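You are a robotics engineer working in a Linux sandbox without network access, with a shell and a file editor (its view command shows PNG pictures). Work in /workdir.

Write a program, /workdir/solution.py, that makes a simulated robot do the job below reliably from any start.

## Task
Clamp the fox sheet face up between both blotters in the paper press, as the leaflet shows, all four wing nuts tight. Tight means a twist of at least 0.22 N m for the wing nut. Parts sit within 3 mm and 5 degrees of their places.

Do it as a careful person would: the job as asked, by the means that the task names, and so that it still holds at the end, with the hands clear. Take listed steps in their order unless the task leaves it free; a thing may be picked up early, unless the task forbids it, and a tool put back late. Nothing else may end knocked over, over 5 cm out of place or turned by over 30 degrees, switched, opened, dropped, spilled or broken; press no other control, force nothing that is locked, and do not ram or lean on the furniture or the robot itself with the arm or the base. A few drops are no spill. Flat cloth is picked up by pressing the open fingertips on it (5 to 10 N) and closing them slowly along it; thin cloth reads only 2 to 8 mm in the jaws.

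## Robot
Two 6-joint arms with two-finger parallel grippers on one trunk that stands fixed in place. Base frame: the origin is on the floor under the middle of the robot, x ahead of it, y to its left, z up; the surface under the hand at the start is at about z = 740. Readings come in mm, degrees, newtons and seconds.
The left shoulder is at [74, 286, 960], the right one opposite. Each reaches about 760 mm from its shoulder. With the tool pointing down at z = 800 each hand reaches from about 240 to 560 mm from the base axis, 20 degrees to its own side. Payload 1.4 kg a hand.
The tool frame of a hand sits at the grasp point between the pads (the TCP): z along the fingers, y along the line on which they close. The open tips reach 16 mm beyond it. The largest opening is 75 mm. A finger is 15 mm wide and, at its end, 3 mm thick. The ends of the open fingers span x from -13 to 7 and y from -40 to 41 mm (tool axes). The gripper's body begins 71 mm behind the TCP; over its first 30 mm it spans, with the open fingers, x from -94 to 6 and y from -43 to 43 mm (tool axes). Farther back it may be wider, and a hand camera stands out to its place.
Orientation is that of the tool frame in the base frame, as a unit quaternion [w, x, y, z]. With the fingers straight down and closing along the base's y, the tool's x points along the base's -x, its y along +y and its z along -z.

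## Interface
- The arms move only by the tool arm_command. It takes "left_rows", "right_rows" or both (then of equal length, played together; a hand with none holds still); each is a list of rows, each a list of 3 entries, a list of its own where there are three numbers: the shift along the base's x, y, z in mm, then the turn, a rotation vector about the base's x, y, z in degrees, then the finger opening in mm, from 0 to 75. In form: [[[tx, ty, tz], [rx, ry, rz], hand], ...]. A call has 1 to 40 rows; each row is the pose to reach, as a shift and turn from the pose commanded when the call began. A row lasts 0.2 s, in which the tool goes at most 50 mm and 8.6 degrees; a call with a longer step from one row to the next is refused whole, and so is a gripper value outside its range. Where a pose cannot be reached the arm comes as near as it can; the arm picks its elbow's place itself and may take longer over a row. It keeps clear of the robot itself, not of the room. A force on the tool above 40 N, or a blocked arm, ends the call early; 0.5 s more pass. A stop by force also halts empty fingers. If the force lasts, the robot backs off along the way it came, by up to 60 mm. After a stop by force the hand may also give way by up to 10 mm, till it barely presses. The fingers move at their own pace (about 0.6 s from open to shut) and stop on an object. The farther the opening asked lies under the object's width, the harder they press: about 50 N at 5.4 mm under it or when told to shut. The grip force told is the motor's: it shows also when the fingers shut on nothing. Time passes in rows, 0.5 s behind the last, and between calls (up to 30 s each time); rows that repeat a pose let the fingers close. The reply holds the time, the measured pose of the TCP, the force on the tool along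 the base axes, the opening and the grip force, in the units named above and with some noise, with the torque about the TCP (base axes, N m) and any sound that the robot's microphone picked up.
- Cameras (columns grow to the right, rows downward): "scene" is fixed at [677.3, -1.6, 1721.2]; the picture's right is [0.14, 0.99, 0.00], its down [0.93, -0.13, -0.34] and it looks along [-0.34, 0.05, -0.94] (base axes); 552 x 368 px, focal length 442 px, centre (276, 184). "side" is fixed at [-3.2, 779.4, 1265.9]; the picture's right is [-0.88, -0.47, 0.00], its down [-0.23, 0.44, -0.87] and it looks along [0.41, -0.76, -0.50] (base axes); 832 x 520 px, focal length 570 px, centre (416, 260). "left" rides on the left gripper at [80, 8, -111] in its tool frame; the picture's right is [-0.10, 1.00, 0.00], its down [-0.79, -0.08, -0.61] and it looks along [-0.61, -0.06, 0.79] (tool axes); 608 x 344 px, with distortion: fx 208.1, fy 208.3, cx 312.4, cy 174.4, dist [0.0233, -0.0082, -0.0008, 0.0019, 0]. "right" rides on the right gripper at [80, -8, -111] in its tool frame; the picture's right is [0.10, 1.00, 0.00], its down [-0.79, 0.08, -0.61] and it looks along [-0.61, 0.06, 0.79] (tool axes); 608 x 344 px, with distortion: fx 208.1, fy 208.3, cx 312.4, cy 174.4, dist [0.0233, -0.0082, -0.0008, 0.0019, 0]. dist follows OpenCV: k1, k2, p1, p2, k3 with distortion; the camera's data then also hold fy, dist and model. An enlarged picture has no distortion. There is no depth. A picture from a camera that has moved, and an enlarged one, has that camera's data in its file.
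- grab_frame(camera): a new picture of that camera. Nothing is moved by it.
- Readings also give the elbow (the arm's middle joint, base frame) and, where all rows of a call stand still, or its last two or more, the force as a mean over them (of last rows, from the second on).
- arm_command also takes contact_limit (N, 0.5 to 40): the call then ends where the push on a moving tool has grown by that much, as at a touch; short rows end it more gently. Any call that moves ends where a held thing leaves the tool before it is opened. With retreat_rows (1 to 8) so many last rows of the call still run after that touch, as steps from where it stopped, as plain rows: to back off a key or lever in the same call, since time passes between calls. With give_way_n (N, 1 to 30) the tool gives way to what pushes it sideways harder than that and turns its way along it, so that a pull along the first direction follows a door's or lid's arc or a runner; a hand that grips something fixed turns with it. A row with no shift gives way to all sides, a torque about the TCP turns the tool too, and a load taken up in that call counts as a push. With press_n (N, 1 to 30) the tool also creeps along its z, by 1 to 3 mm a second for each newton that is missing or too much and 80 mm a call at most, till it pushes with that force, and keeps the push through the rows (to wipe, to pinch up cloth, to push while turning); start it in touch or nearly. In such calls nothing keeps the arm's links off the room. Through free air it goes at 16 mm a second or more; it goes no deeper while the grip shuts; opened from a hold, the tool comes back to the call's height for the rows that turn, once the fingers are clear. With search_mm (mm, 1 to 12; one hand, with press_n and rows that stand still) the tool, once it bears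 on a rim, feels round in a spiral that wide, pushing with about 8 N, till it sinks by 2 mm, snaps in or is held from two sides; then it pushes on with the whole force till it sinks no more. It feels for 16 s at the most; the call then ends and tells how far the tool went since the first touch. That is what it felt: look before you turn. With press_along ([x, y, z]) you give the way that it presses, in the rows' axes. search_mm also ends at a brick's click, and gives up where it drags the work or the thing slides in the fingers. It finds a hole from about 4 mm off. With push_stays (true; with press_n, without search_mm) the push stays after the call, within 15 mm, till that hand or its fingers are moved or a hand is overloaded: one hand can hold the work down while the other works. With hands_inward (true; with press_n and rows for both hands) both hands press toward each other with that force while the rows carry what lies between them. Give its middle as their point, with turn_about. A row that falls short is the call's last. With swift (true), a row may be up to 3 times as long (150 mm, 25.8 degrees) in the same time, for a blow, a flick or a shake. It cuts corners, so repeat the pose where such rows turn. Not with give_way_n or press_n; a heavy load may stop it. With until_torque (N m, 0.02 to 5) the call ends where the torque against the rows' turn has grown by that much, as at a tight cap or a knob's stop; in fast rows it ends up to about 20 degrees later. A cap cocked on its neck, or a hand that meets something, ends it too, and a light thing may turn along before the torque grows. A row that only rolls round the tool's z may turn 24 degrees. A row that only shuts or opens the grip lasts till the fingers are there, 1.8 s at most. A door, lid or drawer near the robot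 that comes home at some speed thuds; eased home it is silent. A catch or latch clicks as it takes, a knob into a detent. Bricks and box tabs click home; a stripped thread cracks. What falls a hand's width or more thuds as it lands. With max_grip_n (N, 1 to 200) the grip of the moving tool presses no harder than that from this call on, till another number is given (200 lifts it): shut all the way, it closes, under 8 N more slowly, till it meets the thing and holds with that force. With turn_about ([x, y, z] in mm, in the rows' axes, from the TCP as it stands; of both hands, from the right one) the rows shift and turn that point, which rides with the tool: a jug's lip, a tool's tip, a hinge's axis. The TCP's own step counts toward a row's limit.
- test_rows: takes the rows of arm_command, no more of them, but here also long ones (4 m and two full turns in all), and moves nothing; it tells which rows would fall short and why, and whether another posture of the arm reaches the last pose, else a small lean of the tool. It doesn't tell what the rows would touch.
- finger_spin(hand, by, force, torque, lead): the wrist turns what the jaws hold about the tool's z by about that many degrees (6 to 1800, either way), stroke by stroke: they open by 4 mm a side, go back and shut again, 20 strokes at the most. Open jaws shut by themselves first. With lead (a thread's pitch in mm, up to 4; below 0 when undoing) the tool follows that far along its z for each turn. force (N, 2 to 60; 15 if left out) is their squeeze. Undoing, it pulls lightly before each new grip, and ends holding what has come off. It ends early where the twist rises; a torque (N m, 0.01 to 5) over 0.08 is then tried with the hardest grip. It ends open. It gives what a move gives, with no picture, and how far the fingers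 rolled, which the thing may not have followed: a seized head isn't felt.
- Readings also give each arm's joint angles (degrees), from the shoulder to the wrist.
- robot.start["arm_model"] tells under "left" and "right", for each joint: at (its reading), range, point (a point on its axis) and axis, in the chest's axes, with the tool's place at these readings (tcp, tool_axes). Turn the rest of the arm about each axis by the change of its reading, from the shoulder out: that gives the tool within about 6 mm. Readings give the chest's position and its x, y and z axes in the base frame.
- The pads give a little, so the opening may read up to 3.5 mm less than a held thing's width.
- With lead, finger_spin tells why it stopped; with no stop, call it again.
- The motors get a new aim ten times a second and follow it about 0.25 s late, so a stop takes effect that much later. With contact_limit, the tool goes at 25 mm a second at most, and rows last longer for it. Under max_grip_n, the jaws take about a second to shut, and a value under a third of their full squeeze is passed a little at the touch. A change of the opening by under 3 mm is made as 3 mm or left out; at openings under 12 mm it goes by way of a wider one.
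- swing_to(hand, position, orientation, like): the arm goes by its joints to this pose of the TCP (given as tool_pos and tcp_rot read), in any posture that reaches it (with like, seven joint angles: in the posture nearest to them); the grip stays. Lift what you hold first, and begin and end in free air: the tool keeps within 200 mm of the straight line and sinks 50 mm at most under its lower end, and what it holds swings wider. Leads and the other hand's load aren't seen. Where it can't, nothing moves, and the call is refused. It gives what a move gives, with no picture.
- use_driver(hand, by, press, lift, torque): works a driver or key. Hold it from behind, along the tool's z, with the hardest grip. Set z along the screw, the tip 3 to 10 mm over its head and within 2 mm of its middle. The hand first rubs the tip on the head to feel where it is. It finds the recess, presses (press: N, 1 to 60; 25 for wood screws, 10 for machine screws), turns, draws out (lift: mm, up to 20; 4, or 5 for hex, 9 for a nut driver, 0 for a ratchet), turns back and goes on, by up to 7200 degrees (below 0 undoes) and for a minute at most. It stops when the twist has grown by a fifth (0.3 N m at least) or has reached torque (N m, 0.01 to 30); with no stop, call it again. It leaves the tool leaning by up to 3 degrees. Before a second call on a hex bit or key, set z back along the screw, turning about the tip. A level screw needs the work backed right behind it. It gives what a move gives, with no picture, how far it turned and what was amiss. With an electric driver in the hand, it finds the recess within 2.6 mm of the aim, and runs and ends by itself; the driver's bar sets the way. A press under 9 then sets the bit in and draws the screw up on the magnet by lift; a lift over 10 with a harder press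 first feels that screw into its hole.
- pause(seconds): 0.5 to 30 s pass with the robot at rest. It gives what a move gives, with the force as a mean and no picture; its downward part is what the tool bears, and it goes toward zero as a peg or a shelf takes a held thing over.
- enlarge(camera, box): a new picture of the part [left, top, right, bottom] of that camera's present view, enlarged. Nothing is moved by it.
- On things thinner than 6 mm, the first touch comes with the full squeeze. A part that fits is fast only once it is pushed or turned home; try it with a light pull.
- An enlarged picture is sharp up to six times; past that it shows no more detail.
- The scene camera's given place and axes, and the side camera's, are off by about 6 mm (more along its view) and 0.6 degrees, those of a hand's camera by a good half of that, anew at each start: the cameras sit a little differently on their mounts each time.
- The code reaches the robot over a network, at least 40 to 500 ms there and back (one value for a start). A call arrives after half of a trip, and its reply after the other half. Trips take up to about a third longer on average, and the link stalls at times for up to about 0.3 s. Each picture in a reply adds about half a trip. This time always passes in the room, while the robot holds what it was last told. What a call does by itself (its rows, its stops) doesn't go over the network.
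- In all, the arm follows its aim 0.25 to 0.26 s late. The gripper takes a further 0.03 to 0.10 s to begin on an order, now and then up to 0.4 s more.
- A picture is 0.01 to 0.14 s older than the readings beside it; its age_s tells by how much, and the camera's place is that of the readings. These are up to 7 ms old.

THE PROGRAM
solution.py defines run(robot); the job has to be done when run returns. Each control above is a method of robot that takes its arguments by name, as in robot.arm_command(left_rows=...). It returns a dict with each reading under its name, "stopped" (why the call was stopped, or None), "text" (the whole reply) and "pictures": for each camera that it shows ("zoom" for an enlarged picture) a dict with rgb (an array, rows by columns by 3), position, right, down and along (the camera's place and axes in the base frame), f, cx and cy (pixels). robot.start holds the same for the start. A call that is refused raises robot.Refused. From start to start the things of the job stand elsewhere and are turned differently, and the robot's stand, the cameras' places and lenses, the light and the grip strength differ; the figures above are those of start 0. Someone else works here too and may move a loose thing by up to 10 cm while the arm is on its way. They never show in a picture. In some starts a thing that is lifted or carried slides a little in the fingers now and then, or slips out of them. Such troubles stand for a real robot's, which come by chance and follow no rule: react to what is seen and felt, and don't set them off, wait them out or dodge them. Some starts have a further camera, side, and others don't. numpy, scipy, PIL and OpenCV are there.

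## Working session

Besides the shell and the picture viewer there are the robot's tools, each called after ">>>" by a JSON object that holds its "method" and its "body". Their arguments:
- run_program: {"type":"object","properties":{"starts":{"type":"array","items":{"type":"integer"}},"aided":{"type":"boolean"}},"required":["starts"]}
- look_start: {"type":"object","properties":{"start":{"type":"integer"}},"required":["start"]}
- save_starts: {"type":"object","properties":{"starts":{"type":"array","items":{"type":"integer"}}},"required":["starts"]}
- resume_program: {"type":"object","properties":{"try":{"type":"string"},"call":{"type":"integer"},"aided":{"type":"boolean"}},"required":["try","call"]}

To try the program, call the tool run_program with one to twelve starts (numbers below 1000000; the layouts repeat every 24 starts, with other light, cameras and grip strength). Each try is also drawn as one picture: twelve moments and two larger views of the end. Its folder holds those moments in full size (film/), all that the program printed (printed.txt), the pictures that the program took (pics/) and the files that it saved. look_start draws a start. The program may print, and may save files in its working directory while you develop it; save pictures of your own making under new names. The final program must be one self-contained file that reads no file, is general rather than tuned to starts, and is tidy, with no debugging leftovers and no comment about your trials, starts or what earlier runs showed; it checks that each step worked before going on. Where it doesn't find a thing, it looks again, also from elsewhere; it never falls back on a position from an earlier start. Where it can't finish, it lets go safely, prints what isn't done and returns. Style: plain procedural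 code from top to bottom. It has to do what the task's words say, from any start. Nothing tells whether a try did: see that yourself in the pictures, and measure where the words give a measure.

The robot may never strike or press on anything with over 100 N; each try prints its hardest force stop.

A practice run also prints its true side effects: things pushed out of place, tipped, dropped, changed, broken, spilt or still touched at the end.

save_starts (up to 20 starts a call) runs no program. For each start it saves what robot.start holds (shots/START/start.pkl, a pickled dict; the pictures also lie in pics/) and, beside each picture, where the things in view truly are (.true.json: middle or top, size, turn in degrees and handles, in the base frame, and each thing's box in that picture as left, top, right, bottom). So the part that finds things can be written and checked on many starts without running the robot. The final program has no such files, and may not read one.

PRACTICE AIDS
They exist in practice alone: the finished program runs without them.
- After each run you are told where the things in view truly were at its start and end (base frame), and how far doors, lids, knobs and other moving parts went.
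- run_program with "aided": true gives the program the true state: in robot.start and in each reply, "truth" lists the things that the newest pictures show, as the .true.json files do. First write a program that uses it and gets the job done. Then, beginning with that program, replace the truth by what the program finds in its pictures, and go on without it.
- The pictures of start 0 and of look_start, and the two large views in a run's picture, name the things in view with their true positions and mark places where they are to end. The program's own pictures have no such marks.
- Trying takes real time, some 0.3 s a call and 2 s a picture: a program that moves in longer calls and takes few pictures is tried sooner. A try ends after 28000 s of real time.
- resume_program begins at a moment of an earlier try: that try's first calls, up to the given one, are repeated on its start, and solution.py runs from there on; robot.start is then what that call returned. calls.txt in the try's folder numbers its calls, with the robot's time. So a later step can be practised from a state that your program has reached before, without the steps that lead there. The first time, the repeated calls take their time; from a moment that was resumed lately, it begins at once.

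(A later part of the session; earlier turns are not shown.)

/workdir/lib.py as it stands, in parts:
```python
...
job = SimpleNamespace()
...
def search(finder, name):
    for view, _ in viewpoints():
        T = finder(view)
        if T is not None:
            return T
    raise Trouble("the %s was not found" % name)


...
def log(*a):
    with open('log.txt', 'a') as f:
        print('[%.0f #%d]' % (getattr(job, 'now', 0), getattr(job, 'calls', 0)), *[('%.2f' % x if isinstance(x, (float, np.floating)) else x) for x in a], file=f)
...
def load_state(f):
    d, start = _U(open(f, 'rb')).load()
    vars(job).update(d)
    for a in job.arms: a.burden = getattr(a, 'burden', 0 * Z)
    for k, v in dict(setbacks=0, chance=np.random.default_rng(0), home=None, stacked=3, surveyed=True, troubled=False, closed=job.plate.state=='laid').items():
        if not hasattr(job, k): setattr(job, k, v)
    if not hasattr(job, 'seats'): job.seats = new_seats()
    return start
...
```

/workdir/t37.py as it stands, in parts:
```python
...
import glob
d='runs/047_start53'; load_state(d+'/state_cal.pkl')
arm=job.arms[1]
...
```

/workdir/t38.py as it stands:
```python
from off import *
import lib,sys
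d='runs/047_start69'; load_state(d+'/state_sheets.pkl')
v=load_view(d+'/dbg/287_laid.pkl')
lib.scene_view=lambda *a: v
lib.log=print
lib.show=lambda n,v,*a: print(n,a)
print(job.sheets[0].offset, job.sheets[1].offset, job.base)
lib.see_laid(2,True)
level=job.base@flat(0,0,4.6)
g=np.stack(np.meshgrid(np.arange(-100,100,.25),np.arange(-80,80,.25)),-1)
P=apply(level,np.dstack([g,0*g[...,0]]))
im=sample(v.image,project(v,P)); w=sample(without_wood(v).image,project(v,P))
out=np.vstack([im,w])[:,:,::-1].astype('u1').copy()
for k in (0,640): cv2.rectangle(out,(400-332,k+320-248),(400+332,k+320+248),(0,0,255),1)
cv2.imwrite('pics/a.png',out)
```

```bash
cd /workdir && ls runs | tail -30 | tr '\n' ' '; grep -h 'TRUE\|_laid\|rough' runs/047_start69/log.txt | head -24 | cut -c1-220; cat t24.py | head -30
```

```text
047_start50 047_start51 047_start53 047_start55 047_start56 047_start58 047_start59 047_start61 047_start63 047_start67 047_start68 047_start69 048_start50 048_start55 048_start58 048_start61 048_start67 048_start69 049_start50 049_start55 049_start58 049_start61 049_start67 049_start69 050_start50 050_start55 050_start58 050_start61 050_start67 050_start69 [150 #88] TRUE [558.0, 50.0] -90.00 [('otter', [-1.0, 0.0, -5.0], 0.0, 0)]
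[150 #89] rough [-0.23 -0.51 -0.  ]
[150 #89] 030_laid 0 [-1.23 -0.81 -0.27] 0.95 120
[166 #95] 031_laid 0 [-1.08 -0.66 -0.27] 0.96 79
[168 #97] 032_laid 0 [-0.93 -0.66 -0.27] 0.96 79
[170 #99] 033_laid 0 [-0.93 -0.66 -0.27] 0.96 79
[172 #101] 034_laid 0 [-0.78 -0.66 -0.27] 0.96 79
[174 #103] 035_laid 0 [-0.63 -0.66 -0.27] 0.95 79
[176 #105] 036_laid 0 [-0.48 -0.66 -0.27] 0.95 79
[178 #107] 037_laid 0 [-0.18 -0.66 -0.18] 0.95 79
[180 #109] 038_laid 0 [-0.03 -0.66 -0.18] 0.95 79
[193 #114] TRUE [558.0, 50.0] -90.00 [('otter', [0.0, 0.0, -5.0], 0.0, 0)]
[193 #115] rough [-0.23 -0.51 -0.  ]
[193 #115] 039_laid 0 [ 0.07 -0.66 -0.18] 0.92 120
[238 #137] TRUE [558.0, 50.0] -90.00 [('otter', [0.0, 0.0, -5.0], 0.0, 0), ('otter', [25.0, -311.0, 39.0], -4.0, 90), ('sheet', [-1.0, 2.0, -4.0], -1.0, 0)]
[238 #138] 044_laid 1 [-1.    1.55 -0.6 ] 0.98 120
[251 #144] 045_laid 1 [-0.85  1.55 -0.6 ] 0.99 51
[254 #146] 046_laid 1 [-0.85  1.55 -0.6 ] 0.99 51
[256 #148] 047_laid 1 [ 0.3   1.   -0.69] 0.99 52
[258 #150] 048_laid 1 [ 0.45  0.85 -0.69] 0.99 52
[260 #152] 049_laid 1 [ 0.45  0.7  -0.6 ] 0.99 52
[271 #157] TRUE [558.0, 50.0] -90.00 [('otter', [0.0, 0.0, -5.0], 0.0, 0), ('otter', [25.0, -311.0, 39.0], -3.0, 90), ('sheet', [0.0, 1.0, -4.0], -1.0, 0)]
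[271 #158] 050_laid 1 [ 0.6   0.55 -0.69] 0.99 120
[271 #159] 051_laid 0 [ 0.07 -0.66 -0.18] 0.93 120
import glob,re,sys
for d in sorted(glob.glob('runs/%s*'%sys.argv[1])):
    L=open(d+'/log.txt').read().split('\n');out=[]
    for i,l in enumerate(L):
        m=re.search(r'PLAN (\w)\w+ (\d+) \[(.*)\]',l)
        if m:
            v=[float(x) for x in m.group(3).split()]
            t=next((x for x in L[i:i+14] if ' touch ' in x),None)
            k=next((x for x in L[i:i+20] if '_laid' in x),None)
            if t and k:
                tv=[float(x) for x in re.search(r'\[(.*?)\] \[',t[t.index('touch'):]).group(1).split()]
                o=[float(x) for x in re.search(r'_laid \d \[(.*?)\]',k).group(1).split()]
                out.append('%s%s l%3.0f z%4.1f (%4.1f %5.1f %4.1f)'%(m.group(1),m.group(2),v[0]*57,tv[2],*o))
    if out: print(d[5:].replace('_start','/').ljust(7),' | '.join(out))
```

```bash
cd /workdir && cat > t39.py <<'E'
import glob,re,sys,ast
from off import *
import lib
rows=[]
for d in sorted(sum([glob.glob('runs/%s*'%p) for p in sys.argv[1:]],[])):
    try: load_state(d+'/state_cal.pkl')
    except Exception as e: continue
    L=open(d+'/log.txt').read().split('\n')
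    R=job.base[:3,:3]
    for i,l in enumerate(L):
        if ' TRUE [' in l and "'otter'" in l:
            k=next((x for x in L[i+1:i+3] if '_laid' in x),None)
            if not k: continue
            idx=int(re.search(r'_laid (\d)',k).group(1))
            o=np.array([float(x) for x in re.search(r'_laid \d \[(.*?)\]',k).group(1).split()])
            T=ast.literal_eval(l[l.index('[(\''):])
            T=[t for t in T if abs(t[1][0])<40 and abs(t[1][1])<40]
            T.sort(key=lambda t:t[1][2])
            if len(T)<=idx: continue
            t=T[idx]
            w=R@[o[0],o[1],0]
            rows.append((d[5:],idx,w[0],w[1],t[1][0],t[1][1],o[2],t[2]))
for idx in range(3):
    print('sheet',idx)
    by={}
    for r in rows:
        if r[1]==idx: by.setdefault(r[0].split('start')[1],[]).append((r[2]-r[4],r[3]-r[5],r[6]-r[7],r[4],r[5]))
    for s,v in by.items():
        v=np.array(v); print('  ',s,len(v),'mean',v.mean(0)[:3],'max',np.abs(v).max(0)[:3], [ (tuple(x[3:]),tuple(x[:2].round(1))) for x in v if np.hypot(*x[:2])>1.6][:4])
E
python3 t39.py 047 048 049 050 2>&1 | sed 's/np.float64//g' | cut -c1-260
```

```text
sheet 0
   50 5 mean [-0.01  0.15 -0.02] max [0.39 0.41 0.33] []
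   51 1 mean [ 0.52  0.42 -0.13] max [0.52 0.42 0.13] []
   53 7 mean [ 0.05 -0.25  0.48] max [0.54 0.61 0.73] []
   55 8 mean [ 2.51 -0.1  -0.25] max [5.07 0.49 0.82] [(((-2.0), (0.0)), ((4.5), (-0.2))), (((-10.0), (-3.0)), ((5.1), (-0.4))), (((-4.0), (-2.0)), ((4.8), (0.1))), (((-6.0), (1.0)), ((5.0), (-0.5)))]
   56 3 mean [ 0.4  -0.08 -0.09] max [0.41 0.49 0.09] []
   58 9 mean [ 0.24 -0.16  0.1 ] max [0.61 0.58 0.4 ] []
   59 7 mean [0.06 0.04 0.13] max [0.42 0.48 0.49] []
   61 5 mean [-0.16  0.09 -0.16] max [1.01 1.41 0.4 ] [(((-4.0), (0.0)), ((-1.0), (1.4)))]
   63 3 mean [ 0.25 -0.22 -0.33] max [0.56 0.26 0.4 ] []
   68 1 mean [-0.    0.44 -0.09] max [0.   0.44 0.09] []
   69 4 mean [ 0.17 -0.33 -0.03] max [0.47 0.66 0.36] []
   67 2 mean [ 0.56 -0.07 -0.33] max [0.64 0.34 0.51] []
sheet 1
   50 4 mean [ 0.29 -0.06  0.15] max [0.54 0.44 0.22] []
   51 2 mean [0.42 0.51 0.09] max [0.66 0.76 0.15] []
   53 6 mean [-0.13  0.02  0.6 ] max [0.38 0.62 0.78] []
   56 2 mean [ 0.09 -0.18  0.07] max [0.44 0.46 0.07] []
   58 7 mean [ 0.17 -0.32  0.07] max [0.4  0.76 0.18] []
   59 2 mean [-0.37 -0.15 -0.31] max [0.45 0.3  0.31] []
   61 3 mean [ 0.06 -0.17 -0.14] max [0.46 0.32 0.44] []
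   63 3 mean [-0.15 -0.22  0.1 ] max [0.45 0.65 0.53] []
   67 1 mean [-0.15 -0.55  0.13] max [0.15 0.55 0.13] []
   68 1 mean [-0.15 -0.3   0.13] max [0.15 0.3  0.13] []
   69 2 mean [ 0.3  -0.45  0.36] max [0.6  0.45 0.4 ] []
sheet 2
   51 16 mean [0.45 0.42 0.01] max [1.47 1.09 0.51] [(((6.0), (-4.0)), ((1.5), (1.0)))]
   53 2 mean [0.4  0.01 0.41] max [0.8  0.13 0.73] []
   56 4 mean [ 0.26  0.2  -0.18] max [0.34 0.32 0.27] []
   58 20 mean [ 0.02  0.1  -0.03] max [0.92 1.   1.05] []
   59 2 mean [-0.04  0.23 -0.6 ] max [0.81 0.38 1.47] []
   61 11 mean [-2.64  0.34 -0.1 ] max [9.46 1.61 0.67] [(((8.0), (-1.0)), ((-0.7), (1.4))), (((22.0), (-2.0)), ((-9.2), (0.0))), (((1.0), (3.0)), ((-9.5), (-0.4))), (((1.0), (-1.0)), ((-4.6), (1.6)))]
   63 34 mean [ 0.4  -0.06 -0.12] max [2.47 1.04 1.44] [(((-11.0), (-4.0)), ((1.5), (1.0))), (((3.0), (-4.0)), ((1.9), (-0.3))), (((-2.0), (-1.0)), ((2.5), (-0.1)))]
   67 11 mean [ 0.3   0.22 -0.49] max [2.23 1.4  1.6 ] [(((-7.0), (-9.0)), ((2.0), (1.0))), (((5.0), (-11.0)), ((-1.6), (1.4))), (((-6.0), (-9.0)), ((2.2), (1.2)))]
   68 6 mean [ 0.37  0.11 -0.05] max [0.85 0.44 0.44] []
   69 14 mean [ 2.41 -0.77 -0.43] max [7.64 1.89 1.09] [(((-5.0), (2.0)), ((3.3), (-1.4))), (((-5.0), (1.0)), ((7.6), (-0.5))), (((-6.0), (1.0)), ((3.2), (-1.9))), (((-4.0), (1.0)), ((6.6), (-0.6)))]
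```

```bash
cd /workdir && for p in 048 049 050; do echo == $p; python3 t39.py $p 2>&1 | sed 's/np.float64//g; s/[()]//g' | cut -c1-220; done
```

```text
== 048
sheet 0
   50 1 mean [0.23 0.41 0.31] max [0.23 0.41 0.31] []
   55 1 mean [ 0.2  -0.41  0.11] max [0.2  0.41 0.11] []
   61 1 mean [-1.01  1.41  0.  ] max [1.01 1.41 0.  ] [-4.0, 0.0, -1.0, 1.4]
   67 1 mean [ 0.49 -0.34 -0.51] max [0.49 0.34 0.51] []
   69 1 mean [ 0.47 -0.35 -0.36] max [0.47 0.35 0.36] []
sheet 1
sheet 2
== 049
sheet 0
   50 1 mean [-0.04  0.12 -0.09] max [0.04 0.12 0.09] []
   55 1 mean [ 0.05  0.2  -0.16] max [0.05 0.2  0.16] []
   58 1 mean [-0.39  0.01  0.2 ] max [0.39 0.01 0.2 ] []
   61 1 mean [-0.31 -0.43 -0.4 ] max [0.31 0.43 0.4 ] []
   67 1 mean [ 0.64  0.2  -0.15] max [0.64 0.2  0.15] []
   69 1 mean [ 0.07 -0.66  0.31] max [0.07 0.66 0.31] []
sheet 1
sheet 2
== 050
sheet 0
   55 1 mean [ 0.2   0.44 -0.31] max [0.2  0.44 0.31] []
   58 1 mean [-0.26 -0.58  0.27] max [0.26 0.58 0.27] []
   61 1 mean [ 0.29 -0.13  0.  ] max [0.29 0.13 0.  ] []
   69 1 mean [0.07 0.34 0.09] max [0.07 0.34 0.09] []
sheet 1
sheet 2
```

```bash
cd /workdir && grep -h 'TRUE\|rough' -A1 runs/047_start69/log.txt | grep 'TRUE\|_laid 2\|rough' | sed "s/('otter', \[0.0, 0.0, -5.0\], 0.0, 0),//" | cut -c1-200 | sed -n 8,60p; python3 t38.py
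```

```text
[318 #184] rough [ -0.19 -12.51  -0.  ]
[318 #184] 056_laid 2 [ -0.89 -12.21  -0.  ] 0.81 120
[370 #229] rough [ 9.57 -2.49 10.  ]
[370 #229] 076_laid 2 [ 8.82 -1.49  9.49] 0.57 120
[442 #276] rough [-0.5   9.42 10.  ]
[442 #276] 097_laid 2 [-0.45 10.42  8.92] 0.55 120
[500 #303] TRUE [558.0, 50.0] -90.00 [ ('otter', [6.0, -2.0, -2.0], 8.0, 0), ('sheet', [1.0, 1.0, -4.0], -1.0, 0)]
[500 #304] rough [ 7.54 -2.55  8.  ]
[500 #304] 107_laid 2 [ 6.09 -2.1   7.82] 0.68 120
[550 #335] TRUE [558.0, 50.0] -90.00 [ ('otter', [-6.0, 13.0, -2.0], 8.0, 0), ('sheet', [1.0, 1.0, -4.0], -1.0, 0)]
[550 #336] rough [-4.51 11.4   8.  ]
[550 #336] 119_laid 2 [-5.06 12.25  7.4 ] 0.67 120
[600 #367] TRUE [558.0, 50.0] -90.00 [('otter', [0.0, 0.0, -5.0], -1.0, 0), ('otter', [3.0, -1.0, -2.0], 7.0, 0), ('sheet', [1.0, 1.0, -4.0], 0.0, 0)]
[600 #368] rough [ 3.54 -2.57  6.  ]
[600 #368] 131_laid 2 [ 2.84 -1.02  6.87] 0.85 120
[644 #393] TRUE [558.0, 50.0] -90.00 [('otter', [0.0, 0.0, -5.0], -1.0, 0), ('otter', [0.0, 8.0, -2.0], 4.0, 0), ('sheet', [1.0, 1.0, -4.0], 0.0, 0)]
[644 #394] rough [1.51 5.43 4.  ]
[644 #394] 140_laid 2 [0.06 7.88 4.  ] 0.87 120
[704 #433] TRUE [558.0, 50.0] -90.00 [('otter', [0.0, 0.0, -5.0], -1.0, 0), ('otter', [2.0, -1.0, -2.0], 2.0, 0), ('sheet', [1.0, 1.0, -4.0], 0.0, 0)]
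[704 #434] rough [ 3.54 -0.57  2.  ]
[704 #434] 156_laid 2 [ 2.69 -1.02  2.09] 0.96 120
[752 #462] TRUE [558.0, 50.0] -90.00 [('otter', [0.0, 0.0, -5.0], -1.0, 0), ('otter', [-2.0, 3.0, -2.0], 2.0, 0), ('sheet', [1.0, 1.0, -4.0], 0.0, 0)]
[752 #463] rough [-0.47  1.42  2.  ]
[752 #463] 167_laid 2 [-2.17  2.97  2.  ] 0.99 120
[785 #482] TRUE [558.0, 50.0] -90.00 [('otter', [0.0, 0.0, -5.0], -1.0, 0), ('otter', [2.0, -1.0, -2.0], 0.0, 0), ('sheet', [1.0, 1.0, -4.0], -1.0, 0)]
[785 #483] rough [ 1.54 -0.57 -2.  ]
[785 #483] 173_laid 2 [ 1.84 -2.12 -0.38] 1.03 120
[847 #528] TRUE [558.0, 50.0] -90.00 [('otter', [0.0, 0.0, -5.0], -1.0, 0), ('otter', [-5.0, 2.0, -2.0], 0.0, 0), ('sheet', [1.0, 1.0, -4.0], -1.0, 0)]
[847 #528] TROUBLE stack_sheets Trouble('a sheet could not be brought to its place')
[857 #550] rough [ 2.79 -1.6   0.  ]
[857 #550] 203_laid 2 [-2.06  0.8  -0.51] 0.81 120
[895 #561] TRUE [558.0, 50.0] -90.00 [('otter', [0.0, 0.0, -5.0], -1.0, 0), ('otter', [-5.0, 2.0, -2.0], 0.0, 0), ('sheet', [1.0, 1.0, -4.0], -1.0, 0)]
[895 #562] rough [ 2.79 -1.6   0.  ]
[895 #562] 205_laid 2 [-1.66  0.55 -0.63] 0.79 120
[920 #573] TRUE [558.0, 50.0] -90.00 [('otter', [0.0, 0.0, -5.0], -1.0, 0), ('otter', [-5.0, 1.0, -2.0], 0.0, 0), ('sheet', [1.0, 1.0, -4.0], -1.0, 0)]
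[920 #574] rough [ 2.79 -1.6   0.  ]
[920 #574] 207_laid 2 [ 2.64  0.55 -0.78] 0.73 120
[993 #627] TRUE [558.0, 50.0] -90.00 [('otter', [0.0, 0.0, -5.0], -1.0, 0), ('otter', [-6.0, 1.0, -2.0], 0.0, 0), ('sheet', [1.0, 1.0, -4.0], -1.0, 0)]
[993 #628] rough [ 2.79 -1.6   0.  ]
[993 #628] 230_laid 2 [-2.76 -0.9  -1.02] 0.78 120
[1028 #645] TRUE [558.0, 50.0] -90.00 [('otter', [0.0, 0.0, -5.0], -1.0, 0), ('otter', [-4.0, 1.0, -2.0], 1.0, 0), ('sheet', [1.0, 1.0, -4.0], 0.0, 0)]
[1028 #646] rough [ 2.79 -1.6   0.  ]
[1028 #646] 235_laid 2 [ 2.64  0.4  -0.09] 0.81 120
[1104 #703] TRUE [558.0, 50.0] -90.00 [('otter', [0.0, -1.0, -5.0], 0.0, 0), ('otter', [-7.0, -1.0, -2.0], -1.0, 0), ('sheet', [1.0, 1.0, -4.0], 0.0, 0)]
[1104 #704] rough [ 2.79 -1.6   0.  ]
[1104 #704] 260_laid 2 [-3.66 -2.75 -1.2 ] 0.59 120
[1141 #722] TRUE [558.0, 50.0] -90.00 [('otter', [0.0, -1.0, -5.0], 0.0, 0), ('otter', [-3.0, 2.0, -2.0], 1.0, 0), ('sheet', [1.0, 1.0, -4.0], 0.0, 0)]
[1141 #723] rough [ 2.79 -1.6   0.  ]
[1141 #723] 266_laid 2 [2.54 0.55 0.18] 0.84 120
[1208 #771] TRUE [558.0, 50.0] -90.00 [('otter', [0.0, -1.0, -5.0], 0.0, 0), ('otter', [-4.0, 1.0, -2.0], 1.0, 0), ('sheet', [1.0, 1.0, -4.0], 0.0, 0)]
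[1208 #772] rough [ 2.79 -1.6   0.  ]
[1208 #772] 287_laid 2 [-1.36 -0.05  0.78] 0.79 120
[1208 #773] TRUE [558.0, 50.0] -90.00 [('otter', [0.0, -1.0, -5.0], 0.0, 0), ('otter', [-4.0, 1.0, -2.0], 1.0, 0), ('sheet', [1.0, 1.0, -4.0], 0.0, 0)]
[ 0.07 -0.66 -0.18] [ 0.6   0.55 -0.69] [[  1.    -0.     0.   537.21]
 [  0.     1.     0.    53.6 ]
 [  0.     0.     1.   770.5 ]
 [  0.     0.     0.     1.  ]]
rough [ 2.79 -1.6   0.  ]
laid (2, array([-1.36, -0.05,  0.78]), np.float64(0.7865189274664958), np.int64(120))
```

View /workdir/pics/a.png

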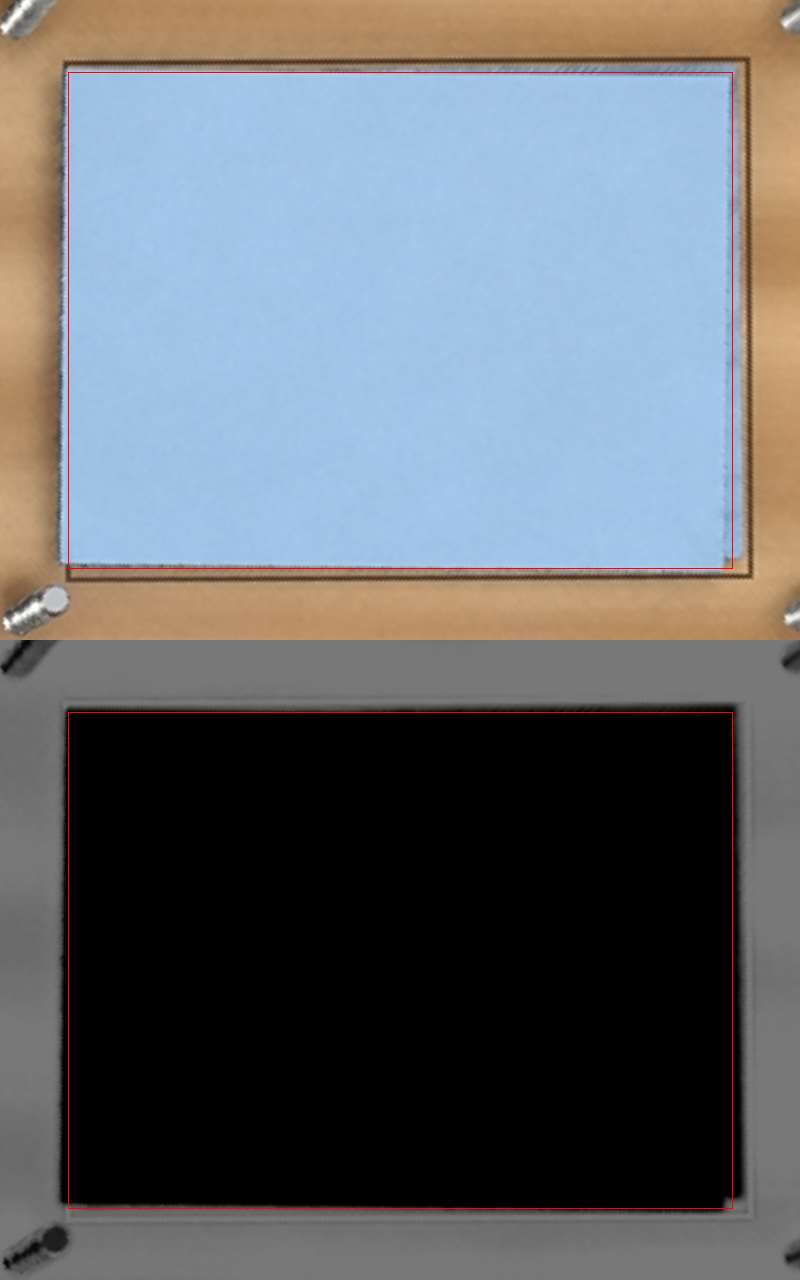

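```bash
cd /workdir && grep -h 'TROUBLE' runs/04[3-7]*/log.txt | sed 's/^\[[^]]*\] //' | cut -c1-150 | sed 's/[0-9.]\+/N/g' | sort | uniq -c | sort -rn | head -30; ls -d runs/0[34]*|wc -l; cat t37.py; grep -h '_base \[' runs/047*/log.txt | cut -c1-100 | grep -v '\[ *[0-9]\{3\}\.' | awk 'NR%3==0' | head -20
```

```text
     34 TROUBLE stack_sheets Trouble('a sheet is not on the base')
     15 TROUBLE put_nuts Trouble('a part is not where it was seen')
     13 TROUBLE stack_sheets Trouble('the press base was not found')
     12 TROUBLE put_nuts Trouble('no hand can move a loose part to a better place')
     12 TROUBLE put_nuts Trouble('a stud is not where it was seen')
      9 TROUBLE put_washers Trouble('a stud is not where it was seen')
      8 TROUBLE stack_sheets Trouble('the sheet is not in the hand as it was')
      8 TROUBLE stack_sheets Trouble('a sheet could not be brought to its place')
      8 TROUBLE put_washers Trouble('there is no place where a hand reaches all four studs')
      6 TROUBLE put_washers Trouble('the fingers did not get down beside the part')
      6 TROUBLE put_washers Trouble('a part is not where it was seen')
      5 TROUBLE put_nuts Trouble('the part is no longer in the hand as it was')
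      5 TROUBLE put_nuts Trouble('a washer or a nut does not go on its stud')
      5 TROUBLE calibrate_arms Trouble("the right hand's camera could not be calibrated")
      4 TROUBLE tighten_nuts Trouble('a nut does not stand on its stud as it should')
      3 TROUBLE stack_sheets Refused('row N steps farther than a row can; nothing moved')
      3 TROUBLE put_washers Trouble('a washer or a nut does not go on its stud')
      3 TROUBLE put_nuts Trouble('the arm was stopped: stopped in row N (left hand): the held thing left the tool; the commanded pose is now the measured one'
      3 TROUBLE lay_plate Trouble('the plate does not go on the studs')
      2 TROUBLE put_nuts Trouble('the fingers did not close on the part as they should')
      2 TROUBLE put_nuts Trouble('the arm was stopped: stopped in row N (right hand): the held thing left the tool; the commanded pose is now the measured one
      2 TROUBLE lay_plate Trouble('the arm was stopped: stopped in row N (left hand): the held thing left the tool; the commanded pose is now the measured on
      2 TROUBLE a washer or a nut does not go on its stud
      1 TROUBLE stack_sheets Trouble("out of the right arm's reach")
      1 TROUBLE put_washers Trouble('the fingers did not close on the part as they should')
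      1 TROUBLE put_washers Trouble('a washer was not found')
      1 TROUBLE put_washers Trouble('a washer did not stay on its stud')
      1 TROUBLE put_nuts Trouble('the fingers did not close on a nut or a stud as they should')
      1 TROUBLE put_nuts Trouble('the arm was stopped: stopped in row N (right hand): the held thing left the tool; the commanded pose is now the measured on
      1 TROUBLE put_nuts Trouble('the arm was stopped: stopped in row N (left hand): the held thing left the tool; the commanded pose is now the measured one
72
from off import *
import glob
d='runs/047_start53'; load_state(d+'/state_cal.pkl')
arm=job.arms[1]
for f in sorted(glob.glob(d+'/dbg/0[12]*_cal.pkl'))[5:10]:
    v=load_view(f); v.T,v.screens=arm.mount,[]
    R=[fit(v,flat(x,y,0),finger_edges(),[6,6,6,.3,.3,.3],[16,10,6,3,2],np.eye(4)) for x,y in ((0,0),(0,4),(0,-4),(4,0),(-4,0))]
    print(f[-11:],[(between(np.eye(4),T)[:3].round(1).tolist(),round(s,2)) for T,s in R])
T,s=max(R,key=lambda r:r[1]); fit(v,T,finger_edges(),[6,6,6,.3,.3,.3],[2]); cv2.imwrite('pics/a.png',overlay(v))
print(arm.errors)
[542 #445] 169_base [-0.03  0.21 -0.    0.    0.    0.01] 0.79
[244 #210] 070_base [ 0.1  -0.18 -0.   -0.    0.   -0.06] 0.95
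[845 #809] 297_base [ 0.07 -0.39 -0.   -0.    0.    0.02] 0.96
[244 #230] 081_base [ 0.05 -0.25 -0.   -0.    0.   -0.02] 0.94
[385 #396] 151_base [ 0.06  0.   -0.   -0.   -0.    0.  ] 1.00
[416 #403] 152_base [ 0.02  0.28 -0.    0.   -0.   -0.01] 0.83
[256 #233] 091_base [-0.12 -0.15 -0.   -0.   -0.   -0.15] 0.99
[230 #220] 075_base [ 0.01 -0.2  -0.   -0.    0.    0.03] 0.92
[132 #107] 032_base [-0.04  0.1  -0.    0.    0.   -0.01] 0.72
[164 #148] 051_base [-0.02 -0.07 -0.   -0.    0.   -0.09] 0.98
[218 #128] 042_base [ 0.02  0.02 -0.    0.    0.   -0.02] 0.82
```

```bash
cd /workdir && grep -h 'TOW\|haul\|SLIDE' runs/047_start58/log.txt | cut -c1-170 | head -30; echo; for s in 51 53 56 59 61 63 67 68; do grep -h 'TOW\|haul\|SLIDE' runs/047_start$s/log.txt | cut -c1-170 | head -12; done | head -60
```

```text
[1572 #1577] TOW left 1 [-140.   75.    0.] [-135.24   81.78    0.      0.      0.      3.85] 12.00
[1592 #1586] haul 3.05 [-1.76  0.94] [ 24.1  -12.07   2.08  -1.77  -5.48  -0.82] [ 6.5 -3.6  0.1]
[1594 #1587] haul 19.16 [-3.93  2.03] [11.31 -8.3   5.01 -1.23 -2.93 -0.42] [ 4.6 -3.4  2.6]
[1596 #1588] haul 32.02 [-4.95  2.78] [15.55 -7.24  6.49 -1.3  -3.49 -0.53] [ 6.7 -4.4  2.4]
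[1598 #1589] haul 50.46 [-6.35  3.43] [10.79 -4.33  8.18 -0.92 -2.72 -0.6 ] [ 6.3 -5.5  3.7]
[1599 #1590] haul 65.75 [-7.32  3.82] [13.88 -5.21  9.79 -0.61 -3.24 -0.55] [ 8.3 -6.3  4.8]
[1601 #1591] haul 86.15 [-8.57  4.29] [ 9.45 -2.68 11.32 -0.43 -2.78 -0.12] [ 7.4 -6.1  6.4]
[1603 #1592] haul 128.08 [-9.42  4.53] [-11.7    3.46   8.89   0.67   1.91   0.54] [ 6.3 -4.6  9. ]
[1605 #1593] haul 196.35 [-8.37  4.22] [-41.2    4.16  -4.38   1.22   8.99   0.8 ] [ 4.1 -1.3 -0.6]

[1443 #1357] TOW left 1 [-120.  105.    0.] [-122.95  101.11    0.      0.      0.     -2.27] 12.00
[1462 #1363] haul 7.55 [-1.51  1.32] [ 17.57 -14.01  -0.11  -2.17  -3.85  -0.9 ] [ 4.6 -4.7 -2.3]
[1464 #1364] haul 23.88 [-3.09  2.58] [10.96 -8.22 -0.23 -1.16 -2.67 -1.  ] [ 5.  -4.1 -1.5]
[1466 #1365] haul 49.09 [-4.07  3.32] [ 3.17 -3.64 -0.3  -0.24 -1.07 -0.59] [ 5.6 -4.  -0.1]
[1468 #1366] haul 74.06 [-4.36  3.65] [ 3.83 -3.24 -0.45 -0.26 -0.9  -0.49] [ 6.1 -5.  -1.4]
[1470 #1367] haul 102.57 [-4.7   3.94] [ 0.43 -1.76 -0.7  -0.2  -0.31 -0.2 ] [ 6.1 -4.6  0.6]
[1472 #1368] haul 135.98 [-4.74  4.1 ] [-3.96  0.68 -2.93  0.09  0.49 -0.21] [ 3.7 -3.8 -1.4]
[1473 #1369] haul 166.85 [-4.39  4.03] [-7.36  2.84 -3.11  0.65  1.6  -0.15] [ 3.6 -3.9 -1.1]
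[627 #585] TOW left 1 [-100.   90.    0.] [-102.55   86.73    0.      0.      0.     -1.93] 12.00
[645 #591] haul 11.12 [-1.49  1.34] [16.91 -9.42  1.05 -1.89 -3.65 -1.19] [ 4.9 -4.4 -0.5]
[647 #592] haul 24.89 [-3.01  2.19] [15.11 -7.47  1.43 -1.34 -3.3  -1.02] [ 5.  -5.  -0.3]
[648 #593] haul 43.54 [-4.37  2.86] [10.64 -5.13  1.6  -0.72 -2.26 -0.76] [ 6.7 -4.6  0.4]
[650 #594] haul 68.68 [-5.33  3.32] [ 4.1  -2.69  1.74 -0.31 -1.18 -0.54] [ 6.2 -4.   0.9]
[652 #595] haul 98.77 [-5.7   3.56] [-0.62 -0.54  1.72 -0.14 -0.4  -0.13] [ 5.5 -3.4  2.6]
[654 #596] haul 131.36 [-5.64  3.61] [-3.17  0.38 -0.24 -0.3   0.43 -0.39] [ 4.8 -2.8  1.4]
[655 #597] haul 139.21 [-5.35  3.58] [-4.67  1.82 -0.19 -0.06  1.02 -0.22] [ 4.6 -3.7  1. ]
[1808 #1848] TOW left 1 [-100.  120.    0.] [-107.43  111.3     0.      0.      0.     -5.31] 12.00
[1825 #1854] haul 14.13 [-1.28  1.54] [14.49 -8.58  1.74 -2.2  -3.17 -0.2 ] [ 4.7 -5.3 -2.2]
[1827 #1855] haul 26.76 [-2.58  2.31] [15.47 -9.71  2.7  -2.03 -3.61 -0.05] [ 6.2 -4.4  0.4]
[1829 #1856] haul 43.45 [-3.98  3.18] [11.92 -7.38  3.44 -1.78 -3.09  0.13] [ 4.9 -4.2  0.2]
[1830 #1857] haul 66.87 [-5.05  3.85] [ 6.07 -3.5   4.35 -1.13 -2.17  0.14] [ 4.9 -4.9  1.9]
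[1832 #1858] haul 85.64 [-5.6   4.16] [ 8.11 -7.84  4.69 -1.72 -2.21  0.31] [ 6.6 -7.   1.9]
[1834 #1859] haul 109.45 [-6.33  4.87] [ 4.7  -4.12  5.25 -0.96 -1.74  0.13] [ 4.8 -6.6  4.3]
[1836 #1860] haul 145.97 [-6.75  5.24] [-6.52  3.08  3.46  0.65  0.94  0.57] [ 4.9 -5.5  5.8]
[1837 #1861] haul 163.07 [-6.16  4.96] [-7.27  2.89  3.3   0.85  1.18  0.34] [ 5.  -5.3  3.8]
[3128 #2551] SLIDE left [ 0.42  0.   -0.91] [ 128.34 -113.33    0.      0.      0.      8.28]
[3139 #2558] haul 12.20 [ 1.5  -1.32] [-13.82  11.24  -2.57   1.8    2.98  -0.12] [-8.2  6.   0. ]
[3141 #2559] haul 18.37 [ 2.74 -2.34] [-21.16  12.03  -3.49   2.14   4.75   1.  ] [-8.9  6.8  0.5]
[642 #607] TOW left 1 [-80. 135.   0.] [-93.51 120.1    0.     0.     0.    -9.35] 12.00
[658 #613] haul 10.32 [-1.02  1.72] [ 15.05 -13.96   1.37  -2.53  -3.09  -0.82] [ 3.  -4.9 -2.8]
[660 #614] haul 23.94 [-2.37  2.98] [15.36 -9.93  2.98 -1.84 -3.41 -0.44] [ 4.6 -5.8  0.2]
[662 #615] haul 41.95 [-3.76  3.87] [11.27 -7.25  4.35 -1.5  -2.67 -0.36] [ 6.5 -5.6  0.9]
[664 #616] haul 63.18 [-4.77  4.52] [ 7.92 -5.49  5.24 -0.86 -1.93 -0.09] [ 5.1 -6.3  2.1]
[665 #617] haul 83.95 [-5.48  5.02] [ 8.56 -5.64  5.88 -1.17 -2.02 -0.18] [ 5.3 -5.5  4.8]
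[667 #618] haul 107.57 [-6.25  5.52] [ 6.51 -3.54  6.66 -0.7  -1.46  0.06] [ 7.  -6.9  3.8]
[669 #619] haul 130.12 [-6.84  5.84] [ 6.55 -4.77  6.9  -1.01 -1.33  0.18] [ 6.4 -7.9  5.6]
[671 #620] haul 154.01 [-7.43  6.27] [ 2.3  -2.01  6.82 -0.43 -0.88  0.08] [ 6.  -8.5  5.3]
[1894 #1248] SLIDE left [ 0.42  0.   -0.91] [ 107.15 -112.37    0.      0.      0.     16.24]
[1905 #1255] haul 13.53 [ 1.38 -1.45] [-13.15  10.22  -3.71   1.83   3.06  -0.88] [-5.4  5.1 -3.5]
[1907 #1256] haul 28.29 [ 2.56 -2.37] [-12.02   9.58  -5.05   1.7    2.72  -0.79] [-6.9  6.5 -3.3]
```

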